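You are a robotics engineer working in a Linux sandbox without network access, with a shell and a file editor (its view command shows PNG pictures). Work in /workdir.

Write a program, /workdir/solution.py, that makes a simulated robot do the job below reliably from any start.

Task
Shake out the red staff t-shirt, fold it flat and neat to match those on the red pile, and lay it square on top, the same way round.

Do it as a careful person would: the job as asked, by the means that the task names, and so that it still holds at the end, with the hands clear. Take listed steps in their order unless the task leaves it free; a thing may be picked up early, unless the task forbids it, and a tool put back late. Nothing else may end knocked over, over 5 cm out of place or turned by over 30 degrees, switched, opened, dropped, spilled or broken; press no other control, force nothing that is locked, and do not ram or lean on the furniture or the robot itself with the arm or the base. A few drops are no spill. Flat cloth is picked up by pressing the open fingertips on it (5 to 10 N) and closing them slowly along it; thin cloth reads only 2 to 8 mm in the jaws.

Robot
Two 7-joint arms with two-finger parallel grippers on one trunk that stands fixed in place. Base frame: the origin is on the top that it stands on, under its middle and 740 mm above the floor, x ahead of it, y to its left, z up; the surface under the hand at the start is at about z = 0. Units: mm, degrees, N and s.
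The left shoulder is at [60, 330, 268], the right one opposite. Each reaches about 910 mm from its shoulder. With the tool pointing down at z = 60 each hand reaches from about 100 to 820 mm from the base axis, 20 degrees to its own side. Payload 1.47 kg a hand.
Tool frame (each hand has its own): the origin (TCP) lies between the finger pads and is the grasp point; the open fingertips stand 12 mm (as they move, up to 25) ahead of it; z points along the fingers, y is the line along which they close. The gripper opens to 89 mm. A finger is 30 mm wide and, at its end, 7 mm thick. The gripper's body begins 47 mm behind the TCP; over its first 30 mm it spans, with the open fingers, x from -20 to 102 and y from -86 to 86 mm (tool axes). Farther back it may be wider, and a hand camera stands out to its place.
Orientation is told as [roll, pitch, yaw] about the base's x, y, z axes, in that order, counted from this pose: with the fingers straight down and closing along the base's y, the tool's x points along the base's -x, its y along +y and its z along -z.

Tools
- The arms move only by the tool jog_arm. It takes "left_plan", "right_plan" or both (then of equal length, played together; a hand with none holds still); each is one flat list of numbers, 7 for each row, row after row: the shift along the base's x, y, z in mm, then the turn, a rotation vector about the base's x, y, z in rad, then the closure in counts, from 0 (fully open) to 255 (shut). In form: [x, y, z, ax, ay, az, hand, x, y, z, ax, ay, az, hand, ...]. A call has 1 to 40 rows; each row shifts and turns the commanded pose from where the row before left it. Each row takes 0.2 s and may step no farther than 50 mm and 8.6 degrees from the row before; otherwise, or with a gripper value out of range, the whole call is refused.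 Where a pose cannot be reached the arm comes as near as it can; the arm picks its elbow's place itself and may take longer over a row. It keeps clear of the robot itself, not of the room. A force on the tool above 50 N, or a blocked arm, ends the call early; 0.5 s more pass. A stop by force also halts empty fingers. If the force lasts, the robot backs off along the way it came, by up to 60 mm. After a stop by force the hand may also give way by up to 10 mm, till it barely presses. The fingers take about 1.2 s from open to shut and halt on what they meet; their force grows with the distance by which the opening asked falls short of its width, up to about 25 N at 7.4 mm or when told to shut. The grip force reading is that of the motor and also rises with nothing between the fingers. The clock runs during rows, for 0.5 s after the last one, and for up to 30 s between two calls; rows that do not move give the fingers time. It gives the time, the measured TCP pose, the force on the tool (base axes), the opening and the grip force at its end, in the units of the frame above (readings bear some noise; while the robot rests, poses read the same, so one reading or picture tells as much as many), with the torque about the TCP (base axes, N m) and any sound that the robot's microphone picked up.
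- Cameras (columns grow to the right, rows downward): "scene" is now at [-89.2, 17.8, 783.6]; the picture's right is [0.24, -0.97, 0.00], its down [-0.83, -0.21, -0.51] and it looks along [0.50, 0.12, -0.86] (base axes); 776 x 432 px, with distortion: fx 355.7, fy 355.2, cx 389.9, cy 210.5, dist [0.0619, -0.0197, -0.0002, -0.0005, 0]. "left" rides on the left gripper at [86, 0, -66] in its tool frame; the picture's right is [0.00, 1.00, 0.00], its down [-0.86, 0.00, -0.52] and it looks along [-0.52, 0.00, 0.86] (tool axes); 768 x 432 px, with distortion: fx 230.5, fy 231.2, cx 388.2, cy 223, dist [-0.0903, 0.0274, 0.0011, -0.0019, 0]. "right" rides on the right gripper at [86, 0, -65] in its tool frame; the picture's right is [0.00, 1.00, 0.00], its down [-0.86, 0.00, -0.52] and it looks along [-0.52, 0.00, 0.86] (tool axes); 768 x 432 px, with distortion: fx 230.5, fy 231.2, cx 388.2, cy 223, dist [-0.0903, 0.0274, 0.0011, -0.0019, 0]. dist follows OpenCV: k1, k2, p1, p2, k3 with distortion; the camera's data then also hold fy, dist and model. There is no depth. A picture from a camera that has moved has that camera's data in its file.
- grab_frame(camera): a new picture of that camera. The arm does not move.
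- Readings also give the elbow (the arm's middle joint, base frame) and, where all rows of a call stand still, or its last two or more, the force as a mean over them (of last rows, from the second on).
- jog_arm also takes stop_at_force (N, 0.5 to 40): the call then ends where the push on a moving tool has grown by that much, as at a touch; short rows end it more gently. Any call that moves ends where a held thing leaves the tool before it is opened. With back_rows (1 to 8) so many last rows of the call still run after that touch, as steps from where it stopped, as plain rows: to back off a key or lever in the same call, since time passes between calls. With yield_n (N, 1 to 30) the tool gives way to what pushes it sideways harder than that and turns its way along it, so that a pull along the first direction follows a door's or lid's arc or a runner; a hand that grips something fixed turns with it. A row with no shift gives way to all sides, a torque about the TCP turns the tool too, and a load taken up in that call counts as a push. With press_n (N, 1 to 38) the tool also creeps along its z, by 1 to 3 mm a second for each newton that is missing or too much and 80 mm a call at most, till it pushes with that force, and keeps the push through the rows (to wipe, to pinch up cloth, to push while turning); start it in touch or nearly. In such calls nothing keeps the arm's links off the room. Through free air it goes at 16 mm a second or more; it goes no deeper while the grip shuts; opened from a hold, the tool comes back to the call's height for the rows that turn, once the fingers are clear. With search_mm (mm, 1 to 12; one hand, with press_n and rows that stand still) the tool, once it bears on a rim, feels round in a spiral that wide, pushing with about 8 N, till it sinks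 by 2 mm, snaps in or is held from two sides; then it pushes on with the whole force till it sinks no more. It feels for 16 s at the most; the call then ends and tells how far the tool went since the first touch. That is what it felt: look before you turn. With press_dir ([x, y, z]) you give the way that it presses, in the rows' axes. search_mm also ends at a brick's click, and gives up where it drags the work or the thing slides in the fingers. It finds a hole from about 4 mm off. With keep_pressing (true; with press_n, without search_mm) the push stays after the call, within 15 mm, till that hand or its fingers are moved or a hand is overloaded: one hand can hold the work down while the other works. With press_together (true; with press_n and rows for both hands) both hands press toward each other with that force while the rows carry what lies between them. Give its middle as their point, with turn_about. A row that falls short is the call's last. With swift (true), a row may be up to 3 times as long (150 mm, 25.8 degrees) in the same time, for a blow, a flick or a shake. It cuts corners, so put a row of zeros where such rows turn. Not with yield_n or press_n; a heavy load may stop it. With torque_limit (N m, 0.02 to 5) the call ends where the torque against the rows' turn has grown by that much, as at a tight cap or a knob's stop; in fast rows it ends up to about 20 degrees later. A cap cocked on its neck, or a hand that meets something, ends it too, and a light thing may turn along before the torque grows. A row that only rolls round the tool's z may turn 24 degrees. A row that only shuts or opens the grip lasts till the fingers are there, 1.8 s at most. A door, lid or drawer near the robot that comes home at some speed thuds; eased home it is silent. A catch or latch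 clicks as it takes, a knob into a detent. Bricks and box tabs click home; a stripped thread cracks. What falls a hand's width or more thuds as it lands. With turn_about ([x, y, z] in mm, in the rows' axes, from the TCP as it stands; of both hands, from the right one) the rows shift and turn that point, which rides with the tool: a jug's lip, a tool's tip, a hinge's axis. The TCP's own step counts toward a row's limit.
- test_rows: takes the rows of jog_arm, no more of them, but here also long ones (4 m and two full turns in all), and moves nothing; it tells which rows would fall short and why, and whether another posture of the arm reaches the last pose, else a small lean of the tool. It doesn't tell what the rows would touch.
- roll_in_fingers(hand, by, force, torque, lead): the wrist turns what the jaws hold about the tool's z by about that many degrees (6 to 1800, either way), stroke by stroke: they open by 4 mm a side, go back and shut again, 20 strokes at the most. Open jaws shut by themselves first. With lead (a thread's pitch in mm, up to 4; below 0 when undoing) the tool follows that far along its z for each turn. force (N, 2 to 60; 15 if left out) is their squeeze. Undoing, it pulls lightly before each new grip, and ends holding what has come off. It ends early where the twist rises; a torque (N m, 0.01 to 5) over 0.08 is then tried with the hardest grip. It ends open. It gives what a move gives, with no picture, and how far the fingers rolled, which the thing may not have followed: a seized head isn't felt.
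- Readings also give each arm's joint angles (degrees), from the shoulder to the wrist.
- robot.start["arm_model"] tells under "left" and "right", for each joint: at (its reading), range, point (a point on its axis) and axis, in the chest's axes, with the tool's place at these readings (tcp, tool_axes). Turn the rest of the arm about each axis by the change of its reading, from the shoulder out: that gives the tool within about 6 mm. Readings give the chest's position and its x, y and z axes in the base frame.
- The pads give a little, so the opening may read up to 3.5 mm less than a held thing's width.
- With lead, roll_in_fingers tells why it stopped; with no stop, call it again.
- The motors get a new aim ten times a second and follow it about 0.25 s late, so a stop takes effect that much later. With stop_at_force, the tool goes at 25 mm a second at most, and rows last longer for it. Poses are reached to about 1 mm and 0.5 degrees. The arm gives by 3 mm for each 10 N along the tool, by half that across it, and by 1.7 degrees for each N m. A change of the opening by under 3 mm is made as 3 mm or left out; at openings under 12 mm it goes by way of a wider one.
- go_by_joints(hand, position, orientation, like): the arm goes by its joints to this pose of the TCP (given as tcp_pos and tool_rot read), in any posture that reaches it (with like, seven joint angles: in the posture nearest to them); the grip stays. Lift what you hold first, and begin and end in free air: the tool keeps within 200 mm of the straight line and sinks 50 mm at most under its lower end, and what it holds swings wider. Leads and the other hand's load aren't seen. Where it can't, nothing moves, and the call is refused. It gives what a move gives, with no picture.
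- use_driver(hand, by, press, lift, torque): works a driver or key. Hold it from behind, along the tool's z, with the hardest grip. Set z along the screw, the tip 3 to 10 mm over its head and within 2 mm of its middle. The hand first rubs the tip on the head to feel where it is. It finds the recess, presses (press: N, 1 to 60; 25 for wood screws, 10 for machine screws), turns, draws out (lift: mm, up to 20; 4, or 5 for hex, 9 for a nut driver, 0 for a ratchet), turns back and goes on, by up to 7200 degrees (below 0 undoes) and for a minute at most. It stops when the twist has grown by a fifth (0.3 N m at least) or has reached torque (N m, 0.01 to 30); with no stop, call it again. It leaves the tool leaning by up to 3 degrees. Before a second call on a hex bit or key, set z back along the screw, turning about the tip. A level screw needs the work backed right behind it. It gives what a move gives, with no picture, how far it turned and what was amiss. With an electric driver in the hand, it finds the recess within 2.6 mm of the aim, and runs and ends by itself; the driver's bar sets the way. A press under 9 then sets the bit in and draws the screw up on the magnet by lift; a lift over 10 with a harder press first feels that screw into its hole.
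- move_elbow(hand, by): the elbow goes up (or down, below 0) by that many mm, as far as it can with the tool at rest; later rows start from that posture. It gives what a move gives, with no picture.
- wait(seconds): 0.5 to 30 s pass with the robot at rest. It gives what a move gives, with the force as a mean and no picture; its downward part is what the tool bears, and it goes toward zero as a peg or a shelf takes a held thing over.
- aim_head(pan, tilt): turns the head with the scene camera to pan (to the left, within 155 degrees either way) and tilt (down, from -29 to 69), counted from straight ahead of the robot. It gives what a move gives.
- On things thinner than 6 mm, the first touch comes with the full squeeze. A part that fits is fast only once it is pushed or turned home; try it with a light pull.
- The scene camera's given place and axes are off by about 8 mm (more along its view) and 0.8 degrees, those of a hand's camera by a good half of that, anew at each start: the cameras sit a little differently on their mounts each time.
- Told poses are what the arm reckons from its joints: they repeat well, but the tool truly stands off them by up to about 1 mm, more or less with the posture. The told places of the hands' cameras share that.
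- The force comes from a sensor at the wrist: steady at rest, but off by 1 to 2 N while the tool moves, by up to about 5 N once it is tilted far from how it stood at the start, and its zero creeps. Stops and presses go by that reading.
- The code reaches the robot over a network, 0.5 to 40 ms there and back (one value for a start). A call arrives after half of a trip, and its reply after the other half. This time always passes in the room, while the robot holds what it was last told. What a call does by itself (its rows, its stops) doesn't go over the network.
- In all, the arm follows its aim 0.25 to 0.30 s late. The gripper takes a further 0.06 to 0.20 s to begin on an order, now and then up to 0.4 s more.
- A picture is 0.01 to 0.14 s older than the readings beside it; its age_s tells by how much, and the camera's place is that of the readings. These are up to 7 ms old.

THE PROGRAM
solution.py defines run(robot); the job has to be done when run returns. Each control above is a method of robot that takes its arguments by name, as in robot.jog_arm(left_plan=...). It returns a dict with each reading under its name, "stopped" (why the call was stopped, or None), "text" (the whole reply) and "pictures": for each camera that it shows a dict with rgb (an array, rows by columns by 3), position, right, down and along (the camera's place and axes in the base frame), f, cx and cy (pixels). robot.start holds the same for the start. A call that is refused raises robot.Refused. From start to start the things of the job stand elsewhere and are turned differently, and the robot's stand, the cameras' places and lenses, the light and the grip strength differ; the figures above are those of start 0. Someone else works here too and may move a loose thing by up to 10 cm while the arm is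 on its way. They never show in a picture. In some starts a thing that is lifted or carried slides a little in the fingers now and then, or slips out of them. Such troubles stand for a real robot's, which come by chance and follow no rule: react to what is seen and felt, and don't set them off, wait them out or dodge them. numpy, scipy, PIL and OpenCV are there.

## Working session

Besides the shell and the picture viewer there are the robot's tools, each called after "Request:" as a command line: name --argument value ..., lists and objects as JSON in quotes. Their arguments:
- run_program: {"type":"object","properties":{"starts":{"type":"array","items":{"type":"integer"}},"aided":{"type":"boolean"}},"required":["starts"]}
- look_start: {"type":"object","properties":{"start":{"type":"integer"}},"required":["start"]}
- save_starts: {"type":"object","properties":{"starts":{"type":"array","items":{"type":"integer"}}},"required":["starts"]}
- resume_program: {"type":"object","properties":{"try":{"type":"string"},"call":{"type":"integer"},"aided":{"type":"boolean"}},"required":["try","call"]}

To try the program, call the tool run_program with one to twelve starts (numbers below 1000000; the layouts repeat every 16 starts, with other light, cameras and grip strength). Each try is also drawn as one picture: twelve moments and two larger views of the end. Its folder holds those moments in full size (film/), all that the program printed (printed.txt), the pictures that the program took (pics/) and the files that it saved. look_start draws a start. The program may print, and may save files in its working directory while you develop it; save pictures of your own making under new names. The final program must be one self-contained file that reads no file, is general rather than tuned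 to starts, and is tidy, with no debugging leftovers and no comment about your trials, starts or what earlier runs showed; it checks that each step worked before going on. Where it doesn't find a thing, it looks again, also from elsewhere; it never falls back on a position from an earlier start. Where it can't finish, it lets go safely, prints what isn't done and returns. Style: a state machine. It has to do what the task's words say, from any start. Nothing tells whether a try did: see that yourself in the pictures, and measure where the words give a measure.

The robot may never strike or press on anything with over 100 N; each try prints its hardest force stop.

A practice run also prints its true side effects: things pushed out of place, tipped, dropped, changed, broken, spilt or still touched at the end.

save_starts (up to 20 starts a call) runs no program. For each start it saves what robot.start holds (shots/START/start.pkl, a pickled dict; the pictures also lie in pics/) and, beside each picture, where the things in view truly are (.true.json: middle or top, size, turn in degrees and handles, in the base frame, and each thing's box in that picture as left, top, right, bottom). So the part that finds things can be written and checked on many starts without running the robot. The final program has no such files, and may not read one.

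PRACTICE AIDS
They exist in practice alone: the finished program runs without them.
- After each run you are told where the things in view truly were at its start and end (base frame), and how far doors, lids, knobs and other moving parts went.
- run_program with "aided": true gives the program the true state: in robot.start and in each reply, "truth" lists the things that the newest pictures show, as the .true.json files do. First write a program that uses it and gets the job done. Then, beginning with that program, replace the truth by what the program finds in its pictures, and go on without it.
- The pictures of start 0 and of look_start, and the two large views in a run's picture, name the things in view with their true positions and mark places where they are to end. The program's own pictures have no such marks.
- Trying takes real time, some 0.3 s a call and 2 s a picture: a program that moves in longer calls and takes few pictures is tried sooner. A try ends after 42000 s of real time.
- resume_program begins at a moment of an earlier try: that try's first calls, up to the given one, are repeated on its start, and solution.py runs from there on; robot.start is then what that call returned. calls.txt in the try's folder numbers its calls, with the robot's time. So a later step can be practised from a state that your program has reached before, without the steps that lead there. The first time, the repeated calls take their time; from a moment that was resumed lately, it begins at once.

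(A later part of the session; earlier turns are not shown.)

```bash
cd /workdir && for s in 297 299 300; do echo "=== $s"; cat runs/043_start$s/log.txt | cut -c1-170 | grep -v "^ *truth\|^T " | head -90; done; python dev/t18.py v 043
```

```text
=== 297
var {'most': 2}
== survey
jog t=2.4 L[279, 331, 380][0, 0, 0] F[0.1, -0.1, -0.1] w88.8 R[330, -420, 380][0, 0, 0] F[0.0, -0.1, 0.0] w88.8 
    q [40, -54, -19, 130, -16, 102, -155] [52, -55, -36, 121, -30, 105, -160]
aim t=3.5 L[280, 330, 380][0, 0, 0] F[0.1, 0.0, -0.1] w88.8 R[330, -420, 380][0, 0, 0] F[-0.1, -0.1, -0.2] w88.8 
    q [40, -54, -19, 129, -16, 102, -155] [52, -55, -36, 121, -30, 105, -160]
  pic scene own [[311, -97, 2], [307, -61, 1], [377, -46, 30], [365, -55, 4]] neck [270, 67, 80] top 142.0 corners [[167, 26, 70], [261, -130, 15], [411, 0, 5], [354, 114
jog t=5.6 L[280, 330, 380][0, 0, 0] F[0.0, 0.0, 0.0] w88.8 R[454, -227, 309][0, 0, -44] F[0.1, 0.0, -0.1] w88.8 
    q [40, -54, -19, 129, -16, 102, -155] [58, -18, -37, 118, -11, 77, -112]
  pic right own [[311, -97, 2], [307, -61, 1], [377, -46, 30], [365, -55, 4]] neck [270, 67, 80] top 142.0 corners [[167, 26, 70], [261, -130, 15], [411, 0, 5], [354, 114
jog t=8.4 L[280, 330, 380][0, 0, 0] F[0.2, -0.1, 0.0] w88.8 R[501, -212, 270][0, 0, -134] F[0.2, 0.0, 0.0] w88.8 
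    q [40, -54, -19, 129, -16, 102, -155] [47, -4, -31, 114, -2, 70, -30]
  pic right own [[311, -97, 2], [307, -61, 1], [377, -46, 30], [365, -55, 4]] neck [270, 67, 80] top 142.0 corners [[167, 26, 70], [261, -130, 15], [411, 0, 5], [354, 114
jog t=11.2 L[280, 330, 380][0, 0, 0] F[0.1, 0.0, 0.0] w88.8 R[494, -182, 269][0, 0, 136] F[0.2, 0.1, 0.2] w88.8 
    q [40, -54, -19, 129, -16, 102, -155] [43, -4, -23, 114, -2, 69, 64]
  pic right own [[311, -97, 2], [307, -61, 1], [377, -46, 30], [365, -55, 4]] neck [270, 67, 80] top 142.0 corners [[167, 26, 70], [261, -130, 15], [411, 0, 5], [354, 114
jog t=15.2 L[280, 330, 380][0, 0, 0] F[0.0, 0.0, -0.1] w88.8 R[512, -216, 190][0, 0, -88] F[-0.1, 0.0, 0.1] w88.8 
    q [40, -54, -19, 129, -16, 102, -155] [38, 2, -24, 121, 1, 57, -78]
  pic right own [[311, -97, 2], [307, -61, 1], [377, -46, 30], [365, -55, 4]] neck [270, 67, 80] top 142.0 corners [[167, 26, 70], [261, -130, 15], [411, 0, 5], [354, 114
jog t=16.4 L[280, 330, 380][0, 0, 0] F[0.2, 0.0, 0.0] w88.8 R[471, -245, 85][0, 0, -89] F[0.0, 0.0, -0.2] w15.7 
    q [40, -54, -19, 129, -16, 102, -155] [36, 4, -24, 138, 3, 37, -82]
jog t=17.8 L[280, 330, 380][0, 0, 0] F[0.1, -0.2, -0.1] w88.8 R[470, -245, 78][0, 0, -88] F[-0.2, 0.1, 0.3] w0.0 
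    q [40, -54, -19, 129, -16, 102, -155] [36, 5, -24, 139, 4, 36, -82]
jog t=19.1 L[280, 330, 380][0, 0, 0] F[0.2, 0.1, 0.0] w88.8 R[471, -244, 72][0, 0, -89] F[0.0, 0.4, -0.4] w0.0 
    q [40, -54, -19, 129, -16, 102, -155] [36, 6, -24, 139, 4, 35, -83]
jog t=20.5 L[280, 330, 380][0, 0, 0] F[0.0, 0.0, 0.0] w88.8 R[470, -245, 66][0, 0, -88] F[0.1, 0.1, 0.3] w0.0 
    q [40, -54, -19, 129, -16, 102, -155] [35, 7, -23, 139, 5, 34, -83]
jog t=21.9 L[280, 330, 380][0, 0, 0] F[0.1, 0.0, 0.0] w88.8 R[471, -245, 62][0, 0, -89] F[-1.0, -0.4, 3.6] w0.0 
    q [40, -54, -19, 129, -16, 102, -155] [35, 8, -23, 139, 6, 33, -84]
jog t=25.6 L[280, 330, 380][0, 0, 0] F[0.1, 0.0, 0.0] w88.8 R[330, -419, 379][0, 0, 0] F[0.1, 0.4, -0.3] w88.3 
    q [40, -54, -19, 129, -16, 102, -155] [44, -51, -34, 122, -26, 102, -165]
pile Pile(centre=array([ 474.44880676, -256.88665771,   36.6       ]), azimuth=np.float64(226.49012565612793), length=np.float64(337.18321228027344), width=np.float64(266
  pic scene own [[311, -97, 2], [307, -61, 1], [377, -46, 30], [365, -55, 4]] neck [270, 67, 80] top 142.0 corners [[167, 26, 70], [261, -130, 15], [411, 0, 5], [354, 114
follow (array([-0., -0.,  0.]), -1.2, 1, -1)
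== grab
  pic scene own [[311, -97, 2], [307, -61, 1], [377, -46, 30], [365, -55, 4]] neck [270, 67, 80] top 142.0 corners [[167, 26, 70], [261, -130, 15], [411, 0, 5], [354, 114
go_ t=28.5 L[280, 330, 380][0, 0, 0] F[0.1, 0.1, -0.1] w88.8 R[287, 24, 300][0, 0, 0] F[-0.1, 0.1, 0.0] w88.3 
    q [40, -54, -19, 129, -16, 102, -155] [60, -11, -2, 117, 0, 74, -123]
jog t=30.1 L[280, 330, 380][0, 0, 0] F[0.1, 0.1, -0.2] w88.8 R[285, 25, 300][0, 5, 0] F[0.0, 0.1, 0.0] w88.3 
    q [40, -54, -19, 129, -16, 102, -155] [59, -9, -4, 115, 4, 77, -125]
  pic right own [[311, -97, 2], [307, -61, 1], [377, -46, 30], [365, -55, 4]] neck [270, 67, 80] top 142.0 corners [[167, 26, 70], [261, -130, 15], [411, 0, 5], [354, 114
heap [279.  16.  55.] [244.  56.  55.] 11
jog t=34.9 L[280, 330, 380][0, 0, 0] F[0.1, 0.0, -0.1] w88.8 R[243, 57, 99][0, 0, 11] F[0.0, 0.1, 0.2] w6.7 
    q [40, -54, -19, 129, -16, 102, -155] [62, 4, 3, 136, -1, 40, -126]
== hang
jog t=39.9 L[400, 380, 250][0, 0, 140] F[-0.1, -0.4, 0.2] w60.8 R[300, 40, 500][0, 0, -80] F[0.1, 0.1, -1.3] w6.7 
    q [1, -26, -8, 138, -4, 68, -45] [52, 4, 5, 66, 0, 110, -42]
jog t=42.8 L[419, 380, 150][50, -7, 177] F[0.1, 0.0, -0.1] w60.8 R[288, 40, 801][66, 33, -59] F[0.3, 0.0, -1.8] w6.4 
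    q [-7, 11, -24, 125, 39, 86, -50] [55, -21, 7, 76, -18, 58, -37]
  pic left own [[309, 0, 315], [323, 106, 248], [349, 102, 419], [322, 27, 553]] neck [329, 35, 740] top 810.0 corners [[201, 159, 491], [304, -11, 375], [393, 28, 568], 
hang [302.  55. 260.] 542
== first_corner
jog t=47.6 L[330, 370, 249][0, 0, 130] F[0.2, -0.1, 0.2] w60.8 R[473, -190, 332][8, 6, -80] F[-0.3, 0.1, -0.8] w6.1 
    q [0, -41, -7, 148, -5, 73, -54] [56, -19, -34, 118, -7, 69, -75]
  pic scene own [[255, -15, 1], [270, 142, 16], [397, -43, 1], [407, -216, 69]] neck [483, -230, 261] top 332.0 corners [[192, 4, 12], [442, -270, 166], [527, -189, 253],
trailing [291. 163.   5.] -81
jog t=49.4 L[281, 174, 125][0, 0, 132] F[0.2, 0.2, 0.2] w60.8 R[472, -190, 333][8, 6, -80] F[-0.1, 0.1, -1.0] w6.1 
    q [18, -34, 19, 164, 14, 49, -24] [56, -20, -33, 118, -8, 69, -74]
  pic left own [[255, -15, 1], [270, 142, 16], [397, -43, 1], [412, -216, 68]] neck [483, -229, 261] top 332.0 corners [[192, 4, 12], [445, -270, 166], [527, -189, 253], 
tip (array([274., 157.,   5.]), -74, 86)
== hang
jog t=52.9 L[400, 380, 250][0, 0, 140] F[0.2, -0.1, 0.1] w60.8 R[299, 41, 500][0, 0, -115] F[0.2, 0.1, -1.4] w6.1 
    q [2, -26, -9, 138, -4, 68, -45] [64, 4, -8, 66, 1, 110, -8]
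go_ t=54.1 L[400, 380, 250][0, 0, 140] F[0.2, -0.3, 0.1] w60.8 R[300, 40, 500][0, 0, -115] F[0.2, 0.0, -1.4] w6.1 
    q [2, -26, -9, 138, -4, 68, -45] [64, 4, -8, 66, 1, 111, -8]
jog t=57.0 L[419, 380, 150][50, -7, 176] F[0.1, 0.0, -0.1] w60.8 R[290, 40, 800][44, 62, -88] F[0.3, 0.0, -1.8] w6.1 
    q [-6, 11, -25, 125, 39, 86, -51] [65, -21, 2, 77, -24, 58, 1]
  pic left own [[299, 53, 310], [363, 111, 246], [377, 99, 421], [290, 36, 557]] neck [320, 44, 735] top 816.0 corners [[246, 170, 491], [247, 26, 646], [368, -13, 581], 
hang [345.  55. 260.] 542
== first_corner
jog t=61.7 L[330, 370, 250][0, 0, 130] F[0.0, 0.2, 0.2] w60.8 R[473, -190, 331][4, 10, -115] F[-0.2, 0.1, -1.2] w6.1 
    q [1, -42, -8, 148, -5, 73, -53] [67, -23, -42, 119, -13, 69, -36]
  pic scene own [[262, 27, 5], [288, 139, 20], [427, -47, 1], [402, -195, 70]] neck [459, -230, 258] top 330.0 corners [[202, -25, 7], [426, -260, 190], [519, -133, 101],
trailing [296. 142.   5.] -69
jog t=63.6 L[285, 153, 125][0, 0, 132] F[0.1, -0.1, 0.2] w60.8 R[473, -190, 332][4, 10, -115] F[0.2, 0.3, -0.9] w6.1 
    q [18, -30, 21, 161, 14, 48, -21] [67, -23, -42, 119, -13, 69, -36]
  pic left own [[262, 27, 5], [288, 139, 20], [427, -47, 1], [399, -192, 70]] neck [459, -230, 258] top 331.0 corners [[202, -25, 7], [426, -260, 190], [518, -134, 101], 
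tip (array([295., 148.,   5.]), -85, 87)
== hang
jog t=67.0 L[399, 380, 251][0, 0, 140] F[0.1, 0.0, 0.1] w60.8 R[300, 40, 499][0, 0, -145] F[0.2, 0.0, -1.3] w6.1 
    q [4, -26, -10, 138, -5, 68, -44] [73, 3, -17, 67, 1, 110, 22]
go_ t=68.2 L[399, 380, 251][0, 0, 140] F[0.1, 0.1, -0.1] w60.8 R[300, 40, 500][0, 0, -145] F[0.0, 0.2, -1.2] w6.1 
    q [4, -26, -10, 138, -5, 68, -44] [58, 3, -1, 67, 0, 110, 22]
jog t=71.1 L[420, 380, 151][50, -7, 176] F[0.3, 0.1, 0.0] w60.8 R[290, 39, 800][-25, 68, -162] F[0.0, 0.0, -1.8] w6.1 
    q [-5, 12, -27, 124, 40, 87, -51] [56, -21, 7, 77, -18, 57, 28]
  pic left own [[292, 87, 312], [372, 67, 249], [361, 10, 417], [265, 79, 566]] neck [300, 52, 730] top 818.0 corners [[240, 154, 334], [284, -2, 580], [396, -16, 426], [
hang [367.  55. 251.] 551
== first_corner
jog t=75.8 L[330, 370, 251][0, 0, 130] F[0.1, 0.1, 0.2] w60.8 R[473, -191, 341][-2, 10, -145] F[-0.2, -0.1, -1.0] w6.1 
    q [2, -42, -9, 148, -6, 74, -53] [54, -19, -32, 117, -7, 70, -11]
=== 299
var {'most': 2}
== survey
jog t=3.1 L[280, 330, 380][0, 0, 0] F[0.2, 0.3, -0.1] w88.8 R[331, -419, 380][0, 0, 0] F[-0.1, 0.0, 0.0] w88.8 
    q [57, -59, -25, 128, -23, 107, -144] [47, -52, -35, 122, -28, 103, -163]
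go_ t=4.1 L[280, 330, 380][0, 0, 0] F[0.0, 0.6, 0.1] w88.8 R[331, -419, 380][0, 0, 0] F[-0.1, 0.1, 0.0] w88.8 
    q [43, -54, -21, 129, -17, 103, -153] [47, -52, -35, 122, -28, 103, -163]
aim t=5.2 L[280, 330, 380][0, 0, 0] F[0.2, 0.2, 0.3] w88.8 R[331, -419, 380][0, 0, 0] F[-0.1, 0.0, 0.1] w88.8 
    q [43, -55, -21, 129, -17, 103, -153] [47, -52, -35, 122, -28, 103, -163]
  pic scene own [[350, -23, 2], [344, 14, 1], [414, 30, 30], [402, 22, 4]] neck [303, 139, 80] top 142.0 corners [[201, 95, 72], [301, -57, 15], [446, 78, 5], [384, 190, 
jog t=8.0 L[280, 330, 380][0, 0, 0] F[0.2, 0.2, 0.1] w88.8 R[508, -170, 310][0, 0, -42] F[-0.1, 0.1, -0.1] w88.8 
    q [43, -55, -21, 129, -17, 103, -153] [55, -1, -35, 104, 0, 77, -118]
  pic right own [[350, -23, 2], [344, 14, 1], [414, 30, 30], [402, 22, 4]] neck [303, 139, 80] top 142.0 corners [[201, 95, 72], [301, -57, 15], [446, 78, 5], [384, 190, 
jog t=11.5 L[280, 330, 380][0, 0, 0] F[0.3, 0.1, 0.1] w88.8 R[556, -152, 269][0, 0, -133] F[-0.1, 0.1, 0.0] w88.8 
    q [43, -55, -21, 129, -17, 103, -153] [57, 13, -41, 98, 9, 73, -34]
  pic right own [[350, -23, 2], [344, 14, 1], [414, 30, 30], [402, 22, 4]] neck [303, 139, 80] top 142.0 corners [[201, 95, 72], [301, -57, 15], [446, 78, 5], [384, 190, 
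jog t=14.2 L[280, 330, 380][0, 0, 0] F[0.2, 0.4, 0.2] w88.8 R[547, -123, 269][0, 0, 137] F[0.1, 0.0, -0.2] w88.8 
    q [43, -55, -21, 129, -17, 103, -153] [68, 15, -51, 98, 12, 73, 57]
  pic right own [[350, -23, 2], [344, 14, 1], [414, 30, 30], [402, 22, 4]] neck [303, 139, 80] top 142.0 corners [[201, 95, 72], [301, -57, 15], [446, 78, 5], [384, 190, 
jog t=18.1 L[280, 330, 380][0, 0, 0] F[0.1, 0.3, 0.2] w88.8 R[568, -154, 190][0, 0, -87] F[-0.1, 0.0, 0.4] w88.8 
    q [43, -55, -21, 129, -17, 103, -153] [47, 17, -31, 105, 10, 61, -80]
  pic right own [[350, -23, 2], [344, 14, 1], [414, 30, 30], [402, 22, 4]] neck [303, 139, 80] top 142.0 corners [[201, 95, 72], [301, -57, 15], [446, 78, 5], [384, 190, 
jog t=19.5 L[280, 330, 380][0, 0, 0] F[0.0, 0.3, 0.2] w88.8 R[526, -184, 86][0, 0, -88] F[-0.1, -0.1, 0.0] w0.0 
    q [43, -55, -21, 129, -17, 103, -153] [48, 18, -32, 123, 13, 42, -85]
jog t=20.9 L[280, 330, 380][0, 0, 0] F[0.2, 0.2, 0.3] w88.8 R[527, -184, 79][0, 0, -88] F[0.1, 0.0, 0.1] w0.0 
    q [43, -55, -21, 129, -17, 103, -153] [48, 18, -31, 123, 14, 42, -85]
jog t=22.2 L[280, 330, 380][0, 0, 0] F[0.3, 0.2, 0.0] w88.8 R[526, -184, 72][0, 0, -88] F[-0.1, -0.2, 0.2] w0.0 
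    q [43, -55, -21, 129, -17, 103, -153] [48, 19, -31, 123, 15, 41, -86]
jog t=23.5 L[280, 330, 380][0, 0, 0] F[0.2, 0.2, 0.1] w88.8 R[526, -184, 66][0, 0, -88] F[-0.1, 0.1, 0.2] w0.0 
    q [43, -55, -21, 129, -17, 103, -153] [47, 20, -30, 124, 15, 40, -86]
jog t=24.8 L[280, 330, 380][0, 0, 0] F[0.2, 0.1, 0.0] w88.8 R[526, -184, 62][0, 0, -88] F[0.4, 0.0, 1.5] w0.0 
    q [43, -55, -21, 129, -17, 103, -153] [47, 21, -30, 124, 16, 39, -86]
jog t=26.1 L[280, 330, 380][0, 0, 0] F[0.1, 0.3, 0.2] w88.8 R[526, -184, 61][0, 0, -88] F[-0.7, -0.1, 3.5] w0.0 
    q [43, -55, -21, 129, -17, 103, -153] [47, 21, -30, 124, 16, 39, -86]
jog t=30.0 L[280, 330, 380][0, 0, 0] F[0.1, 0.2, 0.2] w88.8 R[329, -421, 379][0, 0, 0] F[-0.1, 0.1, -0.1] w88.8 
    q [43, -55, -21, 129, -17, 103, -153] [49, -53, -36, 122, -28, 104, -162]
pile Pile(centre=array([ 541.48068237, -187.86167145,   36.2       ]), azimuth=np.float64(226.30380249023435), length=np.float64(337.2502136230469), width=np.float64(266.
  pic scene own [[350, -23, 2], [344, 14, 1], [414, 30, 30], [402, 22, 4]] neck [303, 139, 80] top 142.0 corners [[201, 95, 72], [301, -57, 15], [446, 78, 5], [384, 190, 
follow (array([-0.,  0.,  0.]), 0.1, 0, -1)
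== grab
  pic scene own [[350, -23, 2], [344, 14, 1], [414, 30, 30], [402, 22, 4]] neck [303, 139, 80] top 142.0 corners [[201, 95, 72], [301, -57, 15], [446, 78, 5], [384, 190, 
go_ t=32.9 L[280, 330, 380][0, 0, 0] F[0.0, 0.1, 0.1] w88.8 R[305, 82, 300][0, 0, 0] F[-0.4, 0.1, 0.1] w88.8 
    q [43, -55, -21, 129, -17, 103, -153] [60, 0, -1, 105, 0, 75, -120]
jog t=34.4 L[280, 330, 380][0, 0, 0] F[0.2, 0.0, 0.2] w88.8 R[305, 83, 299][0, 5, 0] F[0.0, 0.1, 0.1] w88.8 
    q [43, -55, -21, 129, -17, 103, -153] [59, 2, -2, 102, 5, 78, -124]
  pic right own [[350, -23, 2], [344, 14, 1], [414, 30, 30], [402, 22, 4]] neck [303, 139, 80] top 142.0 corners [[201, 95, 72], [301, -57, 15], [446, 78, 5], [384, 190, 
heap [313.  86.  55.] [277. 128.  55.] 12
jog t=38.9 L[280, 330, 380][0, 0, 0] F[0.1, 0.2, 0.1] w88.8 R[277, 128, 98][0, 0, 12] F[0.1, 0.2, 0.3] w7.0 
    q [43, -55, -21, 129, -17, 103, -153] [61, 17, 4, 118, -1, 45, -127]
== hang
jog t=43.9 L[400, 380, 250][0, 0, 140] F[0.1, 0.1, -0.2] w60.7 R[301, 40, 500][0, 0, -80] F[0.2, 0.2, -1.9] w6.7 
    q [4, -26, -11, 138, -5, 68, -44] [55, 3, 2, 67, 0, 109, -43]
jog t=46.8 L[420, 380, 150][50, -8, 176] F[-1.4, 1.8, -1.3] w60.7 R[290, 40, 800][66, 33, -58] F[1.2, -0.7, -1.2] w6.3 
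    q [-4, 12, -27, 124, 40, 87, -51] [59, -22, 5, 77, -20, 57, -36]
  pic left own [[304, -10, 311], [321, 113, 249], [362, 109, 430], [309, 20, 553]] neck [328, 48, 732] top 812.0 corners [[207, 156, 485], [303, -16, 374], [394, 106, 496
hang [304.  55. 275.] 527
== first_corner
jog t=51.3 L[329, 370, 250][0, 0, 130] F[-0.2, 0.2, 0.1] w60.7 R[474, -191, 317][8, 6, -79] F[-0.2, -0.1, -0.8] w6.3 
    q [3, -42, -9, 148, -6, 74, -52] [62, -21, -39, 121, -10, 66, -74]
  pic scene own [[223, 9, 2], [279, 138, 19], [406, -27, 1], [417, -236, 59]] neck [470, -227, 242] top 321.0 corners [[198, 12, 20], [463, -278, 157], [519, -210, 246], 
trailing [277. 145.   5.] -71
jog t=53.1 L[265, 156, 125][0, 0, 132] F[0.0, 0.3, -0.1] w60.7 R[474, -190, 317][8, 6, -79] F[-0.3, 0.2, -0.6] w6.3 
    q [22, -34, 20, 164, 15, 50, -19] [62, -21, -39, 121, -10, 66, -73]
  pic left own [[223, 9, 2], [279, 138, 19], [406, -27, 1], [417, -237, 59]] neck [470, -227, 242] top 321.0 corners [[198, 12, 20], [465, -279, 157], [520, -209, 246], [
tip (array([281., 159.,   5.]), -76, 84)
== hang
jog t=57.0 L[400, 380, 251][0, 0, 140] F[-0.1, 0.1, -0.1] w60.7 R[301, 40, 501][0, 0, -115] F[0.1, 0.1, -1.2] w6.3 
    q [4, -26, -11, 138, -5, 68, -44] [68, 3, -12, 67, 1, 110, -8]
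go_ t=58.8 L[400, 380, 251][0, 0, 140] F[0.2, 0.1, 0.0] w60.7 R[300, 40, 500][0, 0, -115] F[0.2, 0.0, -1.2] w6.3 
    q [4, -26, -11, 138, -5, 68, -44] [68, 3, -12, 67, 0, 109, -8]
jog t=61.7 L[420, 381, 151][50, -8, 176] F[-1.6, 1.8, -1.3] w60.7 R[290, 40, 800][43, 62, -88] F[1.1, -0.7, -1.1] w6.3 
    q [-4, 12, -28, 124, 40, 87, -51] [69, -21, -1, 76, -25, 59, 2]
  pic left own [[282, 63, 309], [363, 115, 254], [388, 100, 429], [275, 55, 558]] neck [305, 58, 730] top 817.0 corners [[250, 177, 498], [264, 18, 714], [398, 48, 501], 
hang [342.  55. 278.] 524
== first_corner
jog t=66.2 L[329, 370, 250][0, 0, 130] F[0.0, 0.1, -0.2] w60.7 R[473, -190, 314][3, 9, -115] F[-0.2, 0.0, -0.5] w6.3 
    q [3, -42, -9, 148, -7, 74, -52] [73, -24, -47, 121, -16, 68, -34]
  pic scene own [[224, 29, 2], [292, 139, 13], [416, -18, 1], [382, -193, 62]] neck [447, -213, 237] top 317.0 corners [[208, 11, 14], [416, -256, 178], [506, -216, 252],
trailing [289. 138.   5.] -68
jog t=68.0 L[278, 150, 126][0, 0, 132] F[0.2, 0.3, 0.0] w60.7 R[473, -190, 314][4, 9, -115] F[0.1, 0.1, -0.5] w6.3 
    q [21, -30, 20, 162, 13, 48, -19] [72, -24, -47, 121, -16, 67, -34]
  pic left own [[224, 29, 2], [292, 139, 13], [416, -18, 1], [380, -193, 62]] neck [448, -214, 237] top 317.0 corners [[208, 11, 14], [417, -256, 178], [506, -216, 252], 
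tip (array([296., 147.,   5.]), -80, 98)
== hang
jog t=71.9 L[400, 380, 252][0, 0, 140] F[0.0, -0.1, -0.2] w60.7 R[301, 39, 500][0, 0, -145] F[0.1, 0.0, -1.1] w6.3 
    q [6, -26, -12, 137, -6, 69, -43] [78, 4, -23, 66, 2, 110, 20]
go_ t=73.9 L[400, 380, 252][0, 0, 140] F[0.1, 0.1, -0.1] w60.7 R[300, 41, 500][0, 0, -145] F[0.2, -0.1, -0.9] w6.3 
    q [6, -26, -12, 137, -6, 69, -43] [59, 3, -2, 67, 0, 110, 22]
jog t=76.8 L[419, 381, 152][50, -8, 176] F[-1.6, 1.6, -1.5] w60.7 R[290, 39, 800][-25, 68, -161] F[1.2, -1.0, -1.3] w6.3 
    q [-2, 12, -30, 124, 40, 88, -51] [56, -21, 6, 77, -18, 58, 28]
  pic left own [[285, 123, 317], [345, 44, 255], [316, -6, 422], [272, 127, 574]] neck [296, 81, 735] top 818.0 corners [[290, 190, 344], [237, 103, 652], [335, -33, 420]
=== 300
var {'most': 2}
== survey
jog t=2.2 L[280, 330, 380][0, 0, 0] F[0.0, 0.0, -0.1] w88.8 R[329, -420, 380][0, 0, 0] F[-0.2, 0.1, -0.1] w88.8 
    q [56, -59, -25, 128, -22, 107, -144] [49, -53, -36, 122, -29, 104, -162]
go_ t=3.2 L[280, 330, 380][0, 0, 0] F[-0.1, 0.2, 0.0] w88.8 R[330, -420, 380][0, 0, 0] F[-0.1, 0.1, -0.1] w88.8 
    q [42, -54, -20, 129, -17, 103, -154] [49, -53, -36, 122, -29, 104, -162]
aim t=4.3 L[280, 330, 380][0, 0, 0] F[0.0, 0.1, -0.2] w88.8 R[330, -420, 380][0, 0, 0] F[-0.1, 0.0, -0.1] w88.8 
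    q [42, -54, -20, 129, -17, 103, -154] [49, -53, -36, 122, -29, 104, -162]
  pic scene own [[430, -48, 2], [415, -14, 1], [477, 21, 30], [469, 9, 4]] neck [341, 95, 80] top 142.0 corners [[406, 167, 11], [255, 25, 71], [393, -94, 15], [495, 75, 
jog t=7.3 L[280, 330, 380][0, 0, 0] F[-0.1, 0.1, -0.1] w88.8 R[559, -215, 309][0, 0, -43] F[-0.1, -0.2, -0.2] w88.8 
    q [42, -54, -20, 129, -17, 103, -154] [60, 10, -52, 96, 8, 78, -130]
  pic right own [[430, -48, 2], [415, -14, 1], [477, 21, 30], [469, 9, 4]] neck [341, 95, 80] top 142.0 corners [[406, 167, 11], [255, 25, 71], [393, -94, 15], [495, 75, 
jog t=10.9 L[280, 330, 380][0, 0, 0] F[0.0, 0.2, -0.2] w88.8 R[605, -198, 270][0, 0, -133] F[-0.2, 0.0, 0.1] w88.8 
    q [42, -54, -20, 129, -17, 103, -154] [60, 28, -61, 88, 25, 79, -50]
  pic right own [[430, -48, 2], [415, -14, 1], [477, 21, 30], [469, 9, 4]] neck [341, 95, 80] top 142.0 corners [[406, 167, 11], [255, 25, 71], [393, -94, 15], [495, 75, 
jog t=13.9 L[280, 330, 380][0, 0, 0] F[0.0, 0.2, -0.2] w88.8 R[597, -167, 270][0, 0, 138] F[0.3, -0.5, 0.0] w88.8 
    q [42, -54, -20, 129, -17, 103, -154] [71, 40, -78, 86, 39, 85, 35]
  pic right own [[430, -48, 2], [415, -14, 1], [477, 21, 30], [469, 9, 4]] neck [341, 95, 80] top 142.0 corners [[406, 167, 11], [255, 25, 71], [393, -94, 15], [495, 75, 
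jog t=17.9 L[280, 330, 380][0, 0, 0] F[0.0, 0.2, -0.1] w88.8 R[617, -200, 190][0, 0, -87] F[-0.2, 0.1, 0.0] w88.8 
    q [42, -54, -20, 129, -17, 103, -154] [52, 30, -49, 94, 24, 67, -95]
  pic right own [[430, -48, 2], [415, -14, 1], [477, 21, 30], [469, 9, 4]] neck [341, 95, 80] top 142.0 corners [[406, 167, 11], [255, 25, 71], [393, -94, 15], [495, 75, 
jog t=19.7 L[280, 330, 380][0, 0, 0] F[-0.1, 0.2, -0.1] w88.8 R[576, -229, 86][0, 0, -88] F[0.1, 0.0, 0.0] w0.0 
    q [42, -54, -20, 129, -17, 103, -154] [55, 30, -48, 113, 29, 50, -101]
jog t=21.0 L[280, 330, 380][0, 0, 0] F[-0.1, 0.1, -0.2] w88.8 R[576, -229, 79][0, 0, -88] F[0.0, -0.1, -0.1] w0.0 
    q [42, -54, -20, 129, -17, 103, -154] [54, 31, -47, 113, 30, 49, -102]
jog t=22.4 L[280, 330, 380][0, 0, 0] F[-0.1, 0.2, -0.2] w88.8 R[576, -230, 72][0, 0, -88] F[0.0, -0.1, 0.0] w0.0 
    q [42, -54, -20, 129, -17, 103, -154] [54, 31, -46, 114, 31, 48, -102]
jog t=23.8 L[280, 330, 380][0, 0, 0] F[0.0, 0.3, -0.1] w88.8 R[576, -229, 65][0, 0, -88] F[0.0, 0.2, 0.0] w0.0 
    q [42, -54, -20, 129, -17, 103, -154] [53, 32, -46, 114, 31, 47, -103]
jog t=25.1 L[280, 330, 380][0, 0, 0] F[-0.1, 0.1, -0.1] w88.8 R[576, -229, 62][0, 0, -88] F[-0.4, 0.1, 2.7] w0.0 
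    q [42, -54, -20, 129, -17, 103, -154] [53, 32, -45, 114, 32, 47, -103]
jog t=28.9 L[280, 330, 380][0, 0, 0] F[0.0, 0.1, -0.1] w88.8 R[329, -420, 378][0, 0, 0] F[-0.3, 0.0, -0.1] w88.8 
    q [42, -54, -20, 129, -17, 103, -154] [58, -59, -37, 121, -33, 108, -156]
pile Pile(centre=array([ 577.25897217, -225.65452576,   36.6       ]), azimuth=np.float64(226.55839157104492), length=np.float64(347.73191833496094), width=np.float64(275
  pic scene own [[430, -48, 2], [415, -14, 1], [477, 21, 30], [469, 9, 4]] neck [341, 95, 80] top 142.0 corners [[406, 167, 11], [255, 25, 71], [393, -94, 15], [495, 75, 
follow (array([-0.,  0.,  0.]), -0.4, -1, -1)
== grab
  pic scene own [[430, -48, 2], [415, -14, 1], [477, 21, 30], [469, 9, 4]] neck [341, 95, 80] top 142.0 corners [[406, 167, 11], [255, 25, 71], [393, -94, 15], [495, 75, 
go_ t=32.0 L[280, 330, 380][0, 0, 0] F[0.0, 0.1, -0.1] w88.8 R[374, 41, 300][0, 0, 0] F[0.0, 0.1, 0.0] w88.8 
    q [42, -54, -20, 129, -17, 103, -154] [52, 1, -2, 104, 0, 75, -130]
jog t=33.5 L[280, 330, 380][0, 0, 0] F[-0.1, 0.2, -0.1] w88.8 R[373, 43, 300][0, 5, 0] F[-0.3, 0.3, -0.2] w88.8 
    q [42, -54, -20, 129, -17, 103, -154] [51, 4, -3, 99, 4, 80, -133]
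  pic right own [[430, -48, 2], [415, -14, 1], [477, 21, 30], [469, 9, 4]] neck [341, 95, 80] top 142.0 corners [[406, 167, 11], [255, 25, 71], [393, -94, 15], [495, 75, 
heap [367.  47.  55.] [319.  77.  55.] 28
jog t=38.4 L[280, 330, 380][0, 0, 0] F[0.0, 0.2, -0.1] w88.8 R[318, 77, 98][0, 0, 29] F[-0.1, 0.1, 0.4] w7.1 
    q [42, -54, -20, 129, -17, 103, -154] [54, 13, 4, 124, -1, 44, -150]
== hang
jog t=43.8 L[400, 380, 251][0, 0, 140] F[-0.2, 0.2, 0.1] w60.7 R[299, 41, 501][0, 0, -80] F[-0.1, 0.2, -1.4] w6.9 
    q [3, -26, -10, 137, -4, 68, -44] [51, 3, 7, 67, 0, 110, -42]
jog t=46.7 L[420, 380, 150][50, -8, 176] F[-0.5, -0.1, -0.1] w60.7 R[289, 41, 800][66, 33, -58] F[-0.3, 0.5, -1.2] w6.4 
    q [-5, 12, -27, 124, 39, 87, -50] [52, -21, 9, 77, -16, 57, -38]
  pic left own [[290, 6, 306], [331, 102, 251], [361, 101, 422], [301, 28, 553]] neck [332, 35, 742] top 808.0 corners [[253, 200, 489], [238, 60, 321], [341, 5, 760], [3
hang [324.  55. 266.] 536
== first_corner
jog t=51.7 L[330, 370, 250][0, 0, 130] F[0.0, 0.2, -0.2] w60.7 R[472, -189, 327][8, 6, -79] F[-0.3, 0.4, -1.0] w6.4 
    q [2, -42, -8, 148, -6, 73, -52] [53, -19, -32, 120, -6, 68, -76]
  pic scene own [[199, 21, 3], [258, 136, 17], [396, -56, 3], [417, -232, 67]] neck [482, -229, 258] top 327.0 corners [[178, 24, 13], [448, -278, 169], [527, -188, 253],
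trailing [260. 117.   5.] -55
jog t=53.5 L[249, 128, 125][0, 0, 132] F[0.0, 0.0, 0.2] w60.7 R[472, -188, 326][8, 6, -79] F[-0.3, 0.3, -1.0] w6.4 
    q [23, -33, 26, 162, 18, 50, -15] [53, -19, -32, 120, -6, 67, -76]
  pic left own [[199, 21, 3], [258, 136, 17], [396, -56, 2], [413, -231, 68]] neck [482, -229, 257] top 327.0 corners [[178, 25, 13], [446, -277, 168], [527, -188, 252], 
tip (array([259., 148.,   5.]), -73, 108)
jog t=56.4 L[266, 121, 29][0, 0, 52] F[-0.9, 0.1, 3.9] w45.3 R[472, -188, 326][8, 6, -79] F[-0.4, 0.2, -1.0] w6.4 
    q [34, -7, 13, 165, 4, 22, -85] [53, -19, -32, 120, -6, 67, -76]
jog t=57.8 L[267, 120, 28][0, 0, 52] F[0.3, -0.1, 6.0] w45.3 R[472, -189, 326][8, 6, -79] F[-0.3, 0.4, -1.0] w6.4 
    q [34, -6, 13, 165, 4, 21, -85] [53, -19, -32, 120, -6, 67, -76]
jog t=60.1 L[269, 118, 30][-1, 0, 52] F[2.8, -2.6, 5.3] w6.4 R[472, -189, 326][8, 6, -79] F[-0.4, 0.2, -0.9] w6.4 
    q [34, -7, 13, 165, 4, 21, -85] [53, -19, -32, 120, -6, 67, -76]
jog t=62.7 L[297, 104, 247][0, 0, 52] F[0.0, 0.0, -0.3] w6.0 R[399, -219, 481][0, 0, 0] F[-0.3, 0.3, -1.3] w6.0 
    q [34, -29, 8, 141, 4, 68, -88] [69, -22, -36, 90, -13, 107, -149]
first width 6.0
== drop_corner
jog t=66.3 L[276, 253, 296][1, 0, 90] F[-0.1, 0.5, -0.3] w60.7 R[339, -79, 500][0, 0, 0] F[-0.2, 0.2, -1.4] w6.0 
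    q [22, -50, -2, 145, -1, 86, -69] [73, -12, -25, 82, -5, 109, -133]
== hang
jog t=70.4 L[397, 383, 246][1, 0, 140] F[-0.1, 0.1, -0.1] w60.7 R[299, 42, 500][0, 0, -115] F[-0.2, 0.0, -1.3] w6.0 
    q [5, -26, -12, 138, -5, 68, -44] [66, 3, -10, 67, 0, 110, -8]
go_ t=71.4 L[397, 383, 246][1, 0, 140] F[-0.1, 0.1, -0.1] w60.7 R[300, 40, 500][0, 0, -115] F[-0.2, 0.1, -1.4] w6.0 
    q [5, -26, -12, 138, -5, 68, -44] [66, 3, -10, 67, 0, 110, -8]
jog t=74.4 L[417, 383, 146][51, -8, 176] F[-0.2, -0.1, -0.1] w60.7 R[290, 40, 800][43, 62, -88] F[-0.5, 0.6, -1.2] w6.0 
    q [-4, 13, -29, 124, 40, 88, -52] [67, -21, 0, 77, -24, 58, 1]
  pic left own [[250, 51, 304], [367, 111, 244], [304, 50, 422], [310, 35, 565]] neck [311, 49, 730] top 817.0 corners [[204, 119, 321], [250, 30, 649], [431, 35, 484], [
hang [346.  55. 257.] 545
== first_corner
jog t=79.8 L[327, 374, 246][1, 0, 130] F[0.0, 0.1, 0.0] w60.7 R[473, -189, 336][3, 9, -115] F[-0.5, 0.6, -1.4] w6.0 
    q [3, -41, -10, 148, -7, 74, -52] [69, -23, -44, 117, -13, 70, -35]
  pic scene own [[206, 36, 5], [291, 139, 19], [372, -81, 1], [405, -185, 76]] neck [459, -225, 260] top 334.0 corners [[206, 36, 5], [427, -254, 191], [514, -217, 248], 
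trailing [288. 125.   5.] -56
jog t=82.4 L[276, 139, 122][1, 0, 132] F[-0.2, 0.1, -0.1] w60.7 R[473, -189, 335][3, 9, -115] F[-0.4, 0.3, -1.0] w6.0 
    q [22, -28, 20, 161, 14, 47, -18] [70, -23, -44, 117, -13, 70, -35]
043/290
   grab: | h548[489,563,366,249] L1:a113,s-2,i-3 w2.6 c558/346 R0:a100,s-7,i7 OPEN 466 1.0 logo 57 110 edge 229
   take_up: | h683[605,687,444,236] L1:a113,s-2,i-8 w3.5 c653/317 R0:a110,s2,i-5 OPEN 456 1.0 logo 42 126 edge 227
043/291
   grab: | h551[492,556,385,257] L1:a117,s-3,i-6 w3.6 c561/351 R0:a111,s3,i-3 OPEN 456 1.0 logo 51 128 edge 222
   take_up: | h695[609,690,454,240] L1:a109,s-2,i-11 w3.6 c645/335 R0:a112,s6,i-3 OPEN 456 1.0 logo 55 132 edge 220
043/292
   grab: | h533[495,553,376,258] L1:a134,s1,i9 w4.8 c563/346 R0:a109,s5,i-4 OPEN 446 1.0 logo 55 131 edge 226
   take_up: | h695[628,698,442,256] L1:a101,s1,i3 | h707 L1:a104,s-2,i3 w4.1 c637/315 R0:a107,s-3,i3 OPEN 456 1.0 logo 56 118 edge 236
043/293
   grab: | h533[486,550,362,252] L1:a95,s-4,i10 | h524 L1:a104,s-4,i8 w3.5 c534/371 R0:a107,s-7,i6 OPEN 466 1.0 logo 32 133 edge 230
   take_up: | h710[621,702,448,237] L1:a136,s0,i2 w4.5 c640/339 R0:a110,s-3,i3 OPEN 456 1.0 logo 40 122 edge 233
043/294
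   grab: | h527[486,547,363,249] L1:a174,s8,i-1 w3.2 c517/376 R0:a106,s2,i-4 OPEN 446 1.0 logo 28 168 edge 220
   take_up: | h683[619,679,440,245] L1:a114,s-0,i5 w4.3 c593/356 R0:a114,s4,i-3 OPEN 456 1.0 logo 46 132 edge 232
043/295
   grab: | h515[481,546,368,247] L1:a135,s4,i10 w4.0 c525/335 R0:a109,s0,i-6 OPEN 436 1.0 logo 47 137 edge 228
   take_up: | h707[636,703,452,261] L1:a104,s-2,i6 w4.4 c597/344 R0:a101,s-1,i-1 OPEN 456 0.99 logo 61 126 edge 226
043/296
   grab: | h527[480,543,367,252] L1:a119,s-2,i9 w4.4 c537/361 R0:a110,s5,i-6 OPEN 436 1.0 logo 53 114 edge 236
   take_up: | h698[626,700,447,256] L1:a117,s6,i6 w3.7 c648/332 R0:a116,s14,i2 OPEN 446 1.0 logo 61 117 edge 226
043/297
   grab: | h542[485,552,381,247] L1:a86,s-8,i13 | h542 L1:a87,s-8,i8 | h551 L1:a127,s-11,i32 w4.0 c501/171 | h581 L1:a149,s-7,i11 w5.1 c491/245 R0:a114,s2,i-8 OPEN 356 1.0 logo 33 177 edge 156
   take_up: | h710[659,688,376,309] L1:a74,s1,i4 | h707 L1:a78,s5,i5 | h695 L1:a96,s13,i2 | h707 L1:a87,s4,i3 w4.5 c637/309 R0:a105,s-9,i9 OPEN 406 0.98 logo 51 115 edge 235
043/298
   grab: | h524[491,551,383,245] L1:a124,s1,i7 w3.1 c574/371 R0:a106,s8,i-2 OPEN 446 1.0 logo 74 134 edge 236
   take_up: | h677[620,682,428,247] L1:a107,s1,i1 w3.7 c647/360 R0:a102,s1,i2 OPEN 466 1.0 logo 64 119 edge 215
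043/299
   grab: | h527[489,551,370,247] L1:a84,s-7,i20 | h524 L1:a98,s-5,i7 | h542 L1:a147,s-33,i62 w4.8 c472/197 | h569 L1:a103,s-15,i45 w4.4 c519/292 R0:a112,s-1,i-0 OPEN 356 1.0 logo 59 163 edge 168
   take_up: | h740[656,674,369,302] L1:a163,s22,i86 w2.2 c690/348 R0:a148,s-87,i35 OPEN 476 0.85 c456/600 R2:a119,s25,i36 OPEN 506 0.86 !the shirt would not ha
   grab: | h524[434,227,295,530] L3:a118,s-16,i17 w4.1 c474/317 R0:a175,s114,i65 OPEN 476 0.8 c456/326 R2:a133,s-20,i10 OPEN 396 0.83 !the shirt would not ha
043/300
   grab: | h536[494,549,378,247] L1:a108,s-4,i11 w6.0 | h545 L1:a108,s29,i29 w2.3 c575/279 R0:a110,s-57,i48 OPEN 476 0.83 c456/565 R2:a99,s-9,i20 OPEN 506 0.88 !the shirt would not ha
   grab: | h611[346,198,420,612] L3:a178,s-60,i86 w4.4 c521/246 | h626 L3:a174,s-113,i48 w3.9 c536/264 | h620 L3:a168,s-34,i5 w3.9 c530/318 R0:a118,s64,i65 OPEN 506 0.94 c526/520 R2:a179,s55,i33 OPEN 506 0.92 !the shirt would not ha
   grab: | h734[527,760,691,49] L2:a104,s14,i20 | h740 L2:a100,s8,i29 | h734 L2:a86,s-7,i33 | h740 L2:a102,s6,i20 w3.9 c650/445 R1:a107,s0,i9 OPEN 506 0.98 c506/554 R3:a164,s33,i60 OPEN 506 0.92 !the shirt would not ha
043/305
   grab: | h536[493,552,381,247] L1:a108,s-4,i-0 w4.8 c526/354 R0:a108,s5,i-2 OPEN 406 1.0 logo 29 150 edge 186
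   take_up: | h689[625,703,452,253] L1:a118,s-1,i-7 w3.6 !the shirt slipped out 
   grab: | h596[356,39,404,602] L3:a123,s-17,i2 w3.9 c526/260 | h635 L3:a126,s-15,i-1 w3.9 c545/249 | h659 L3:a123,s-16,i1 w3.9 c549/240 | h641 L3:a75,s-5,i18 w3.9 c571/251 R0:a134,s-31,i160 OPEN 466 0.99 !the shirt lies on its 
1 0 95 3 s [-8 -8 -7] i 13.0
1 95 104 3 s [-15  -5  -4] i 10.0
1 104 115 5 s [-4 -4 -4 -2 29] i 8.0
1 115 125 3 s [-3 -2  1] i 7.0
1 125 135 2 s [-11   1] i 21.0
1 135 145 1 s [4] i 10.0
1 145 155 2 s [-33  -7] i 37.0
1 165 200 1 s [8] i -1.0
0 0 95 3 s [1 4 5] i 4.0
0 95 104 2 s [ 1 13] i 2.0
0 104 115 6 s [-2 -2 -2 -2  0  1] i 2.0
0 115 125 2 s [-1  6] i -0.0
0 135 145 1 s [0] i 2.0
0 155 165 1 s [22] i 86.0
```

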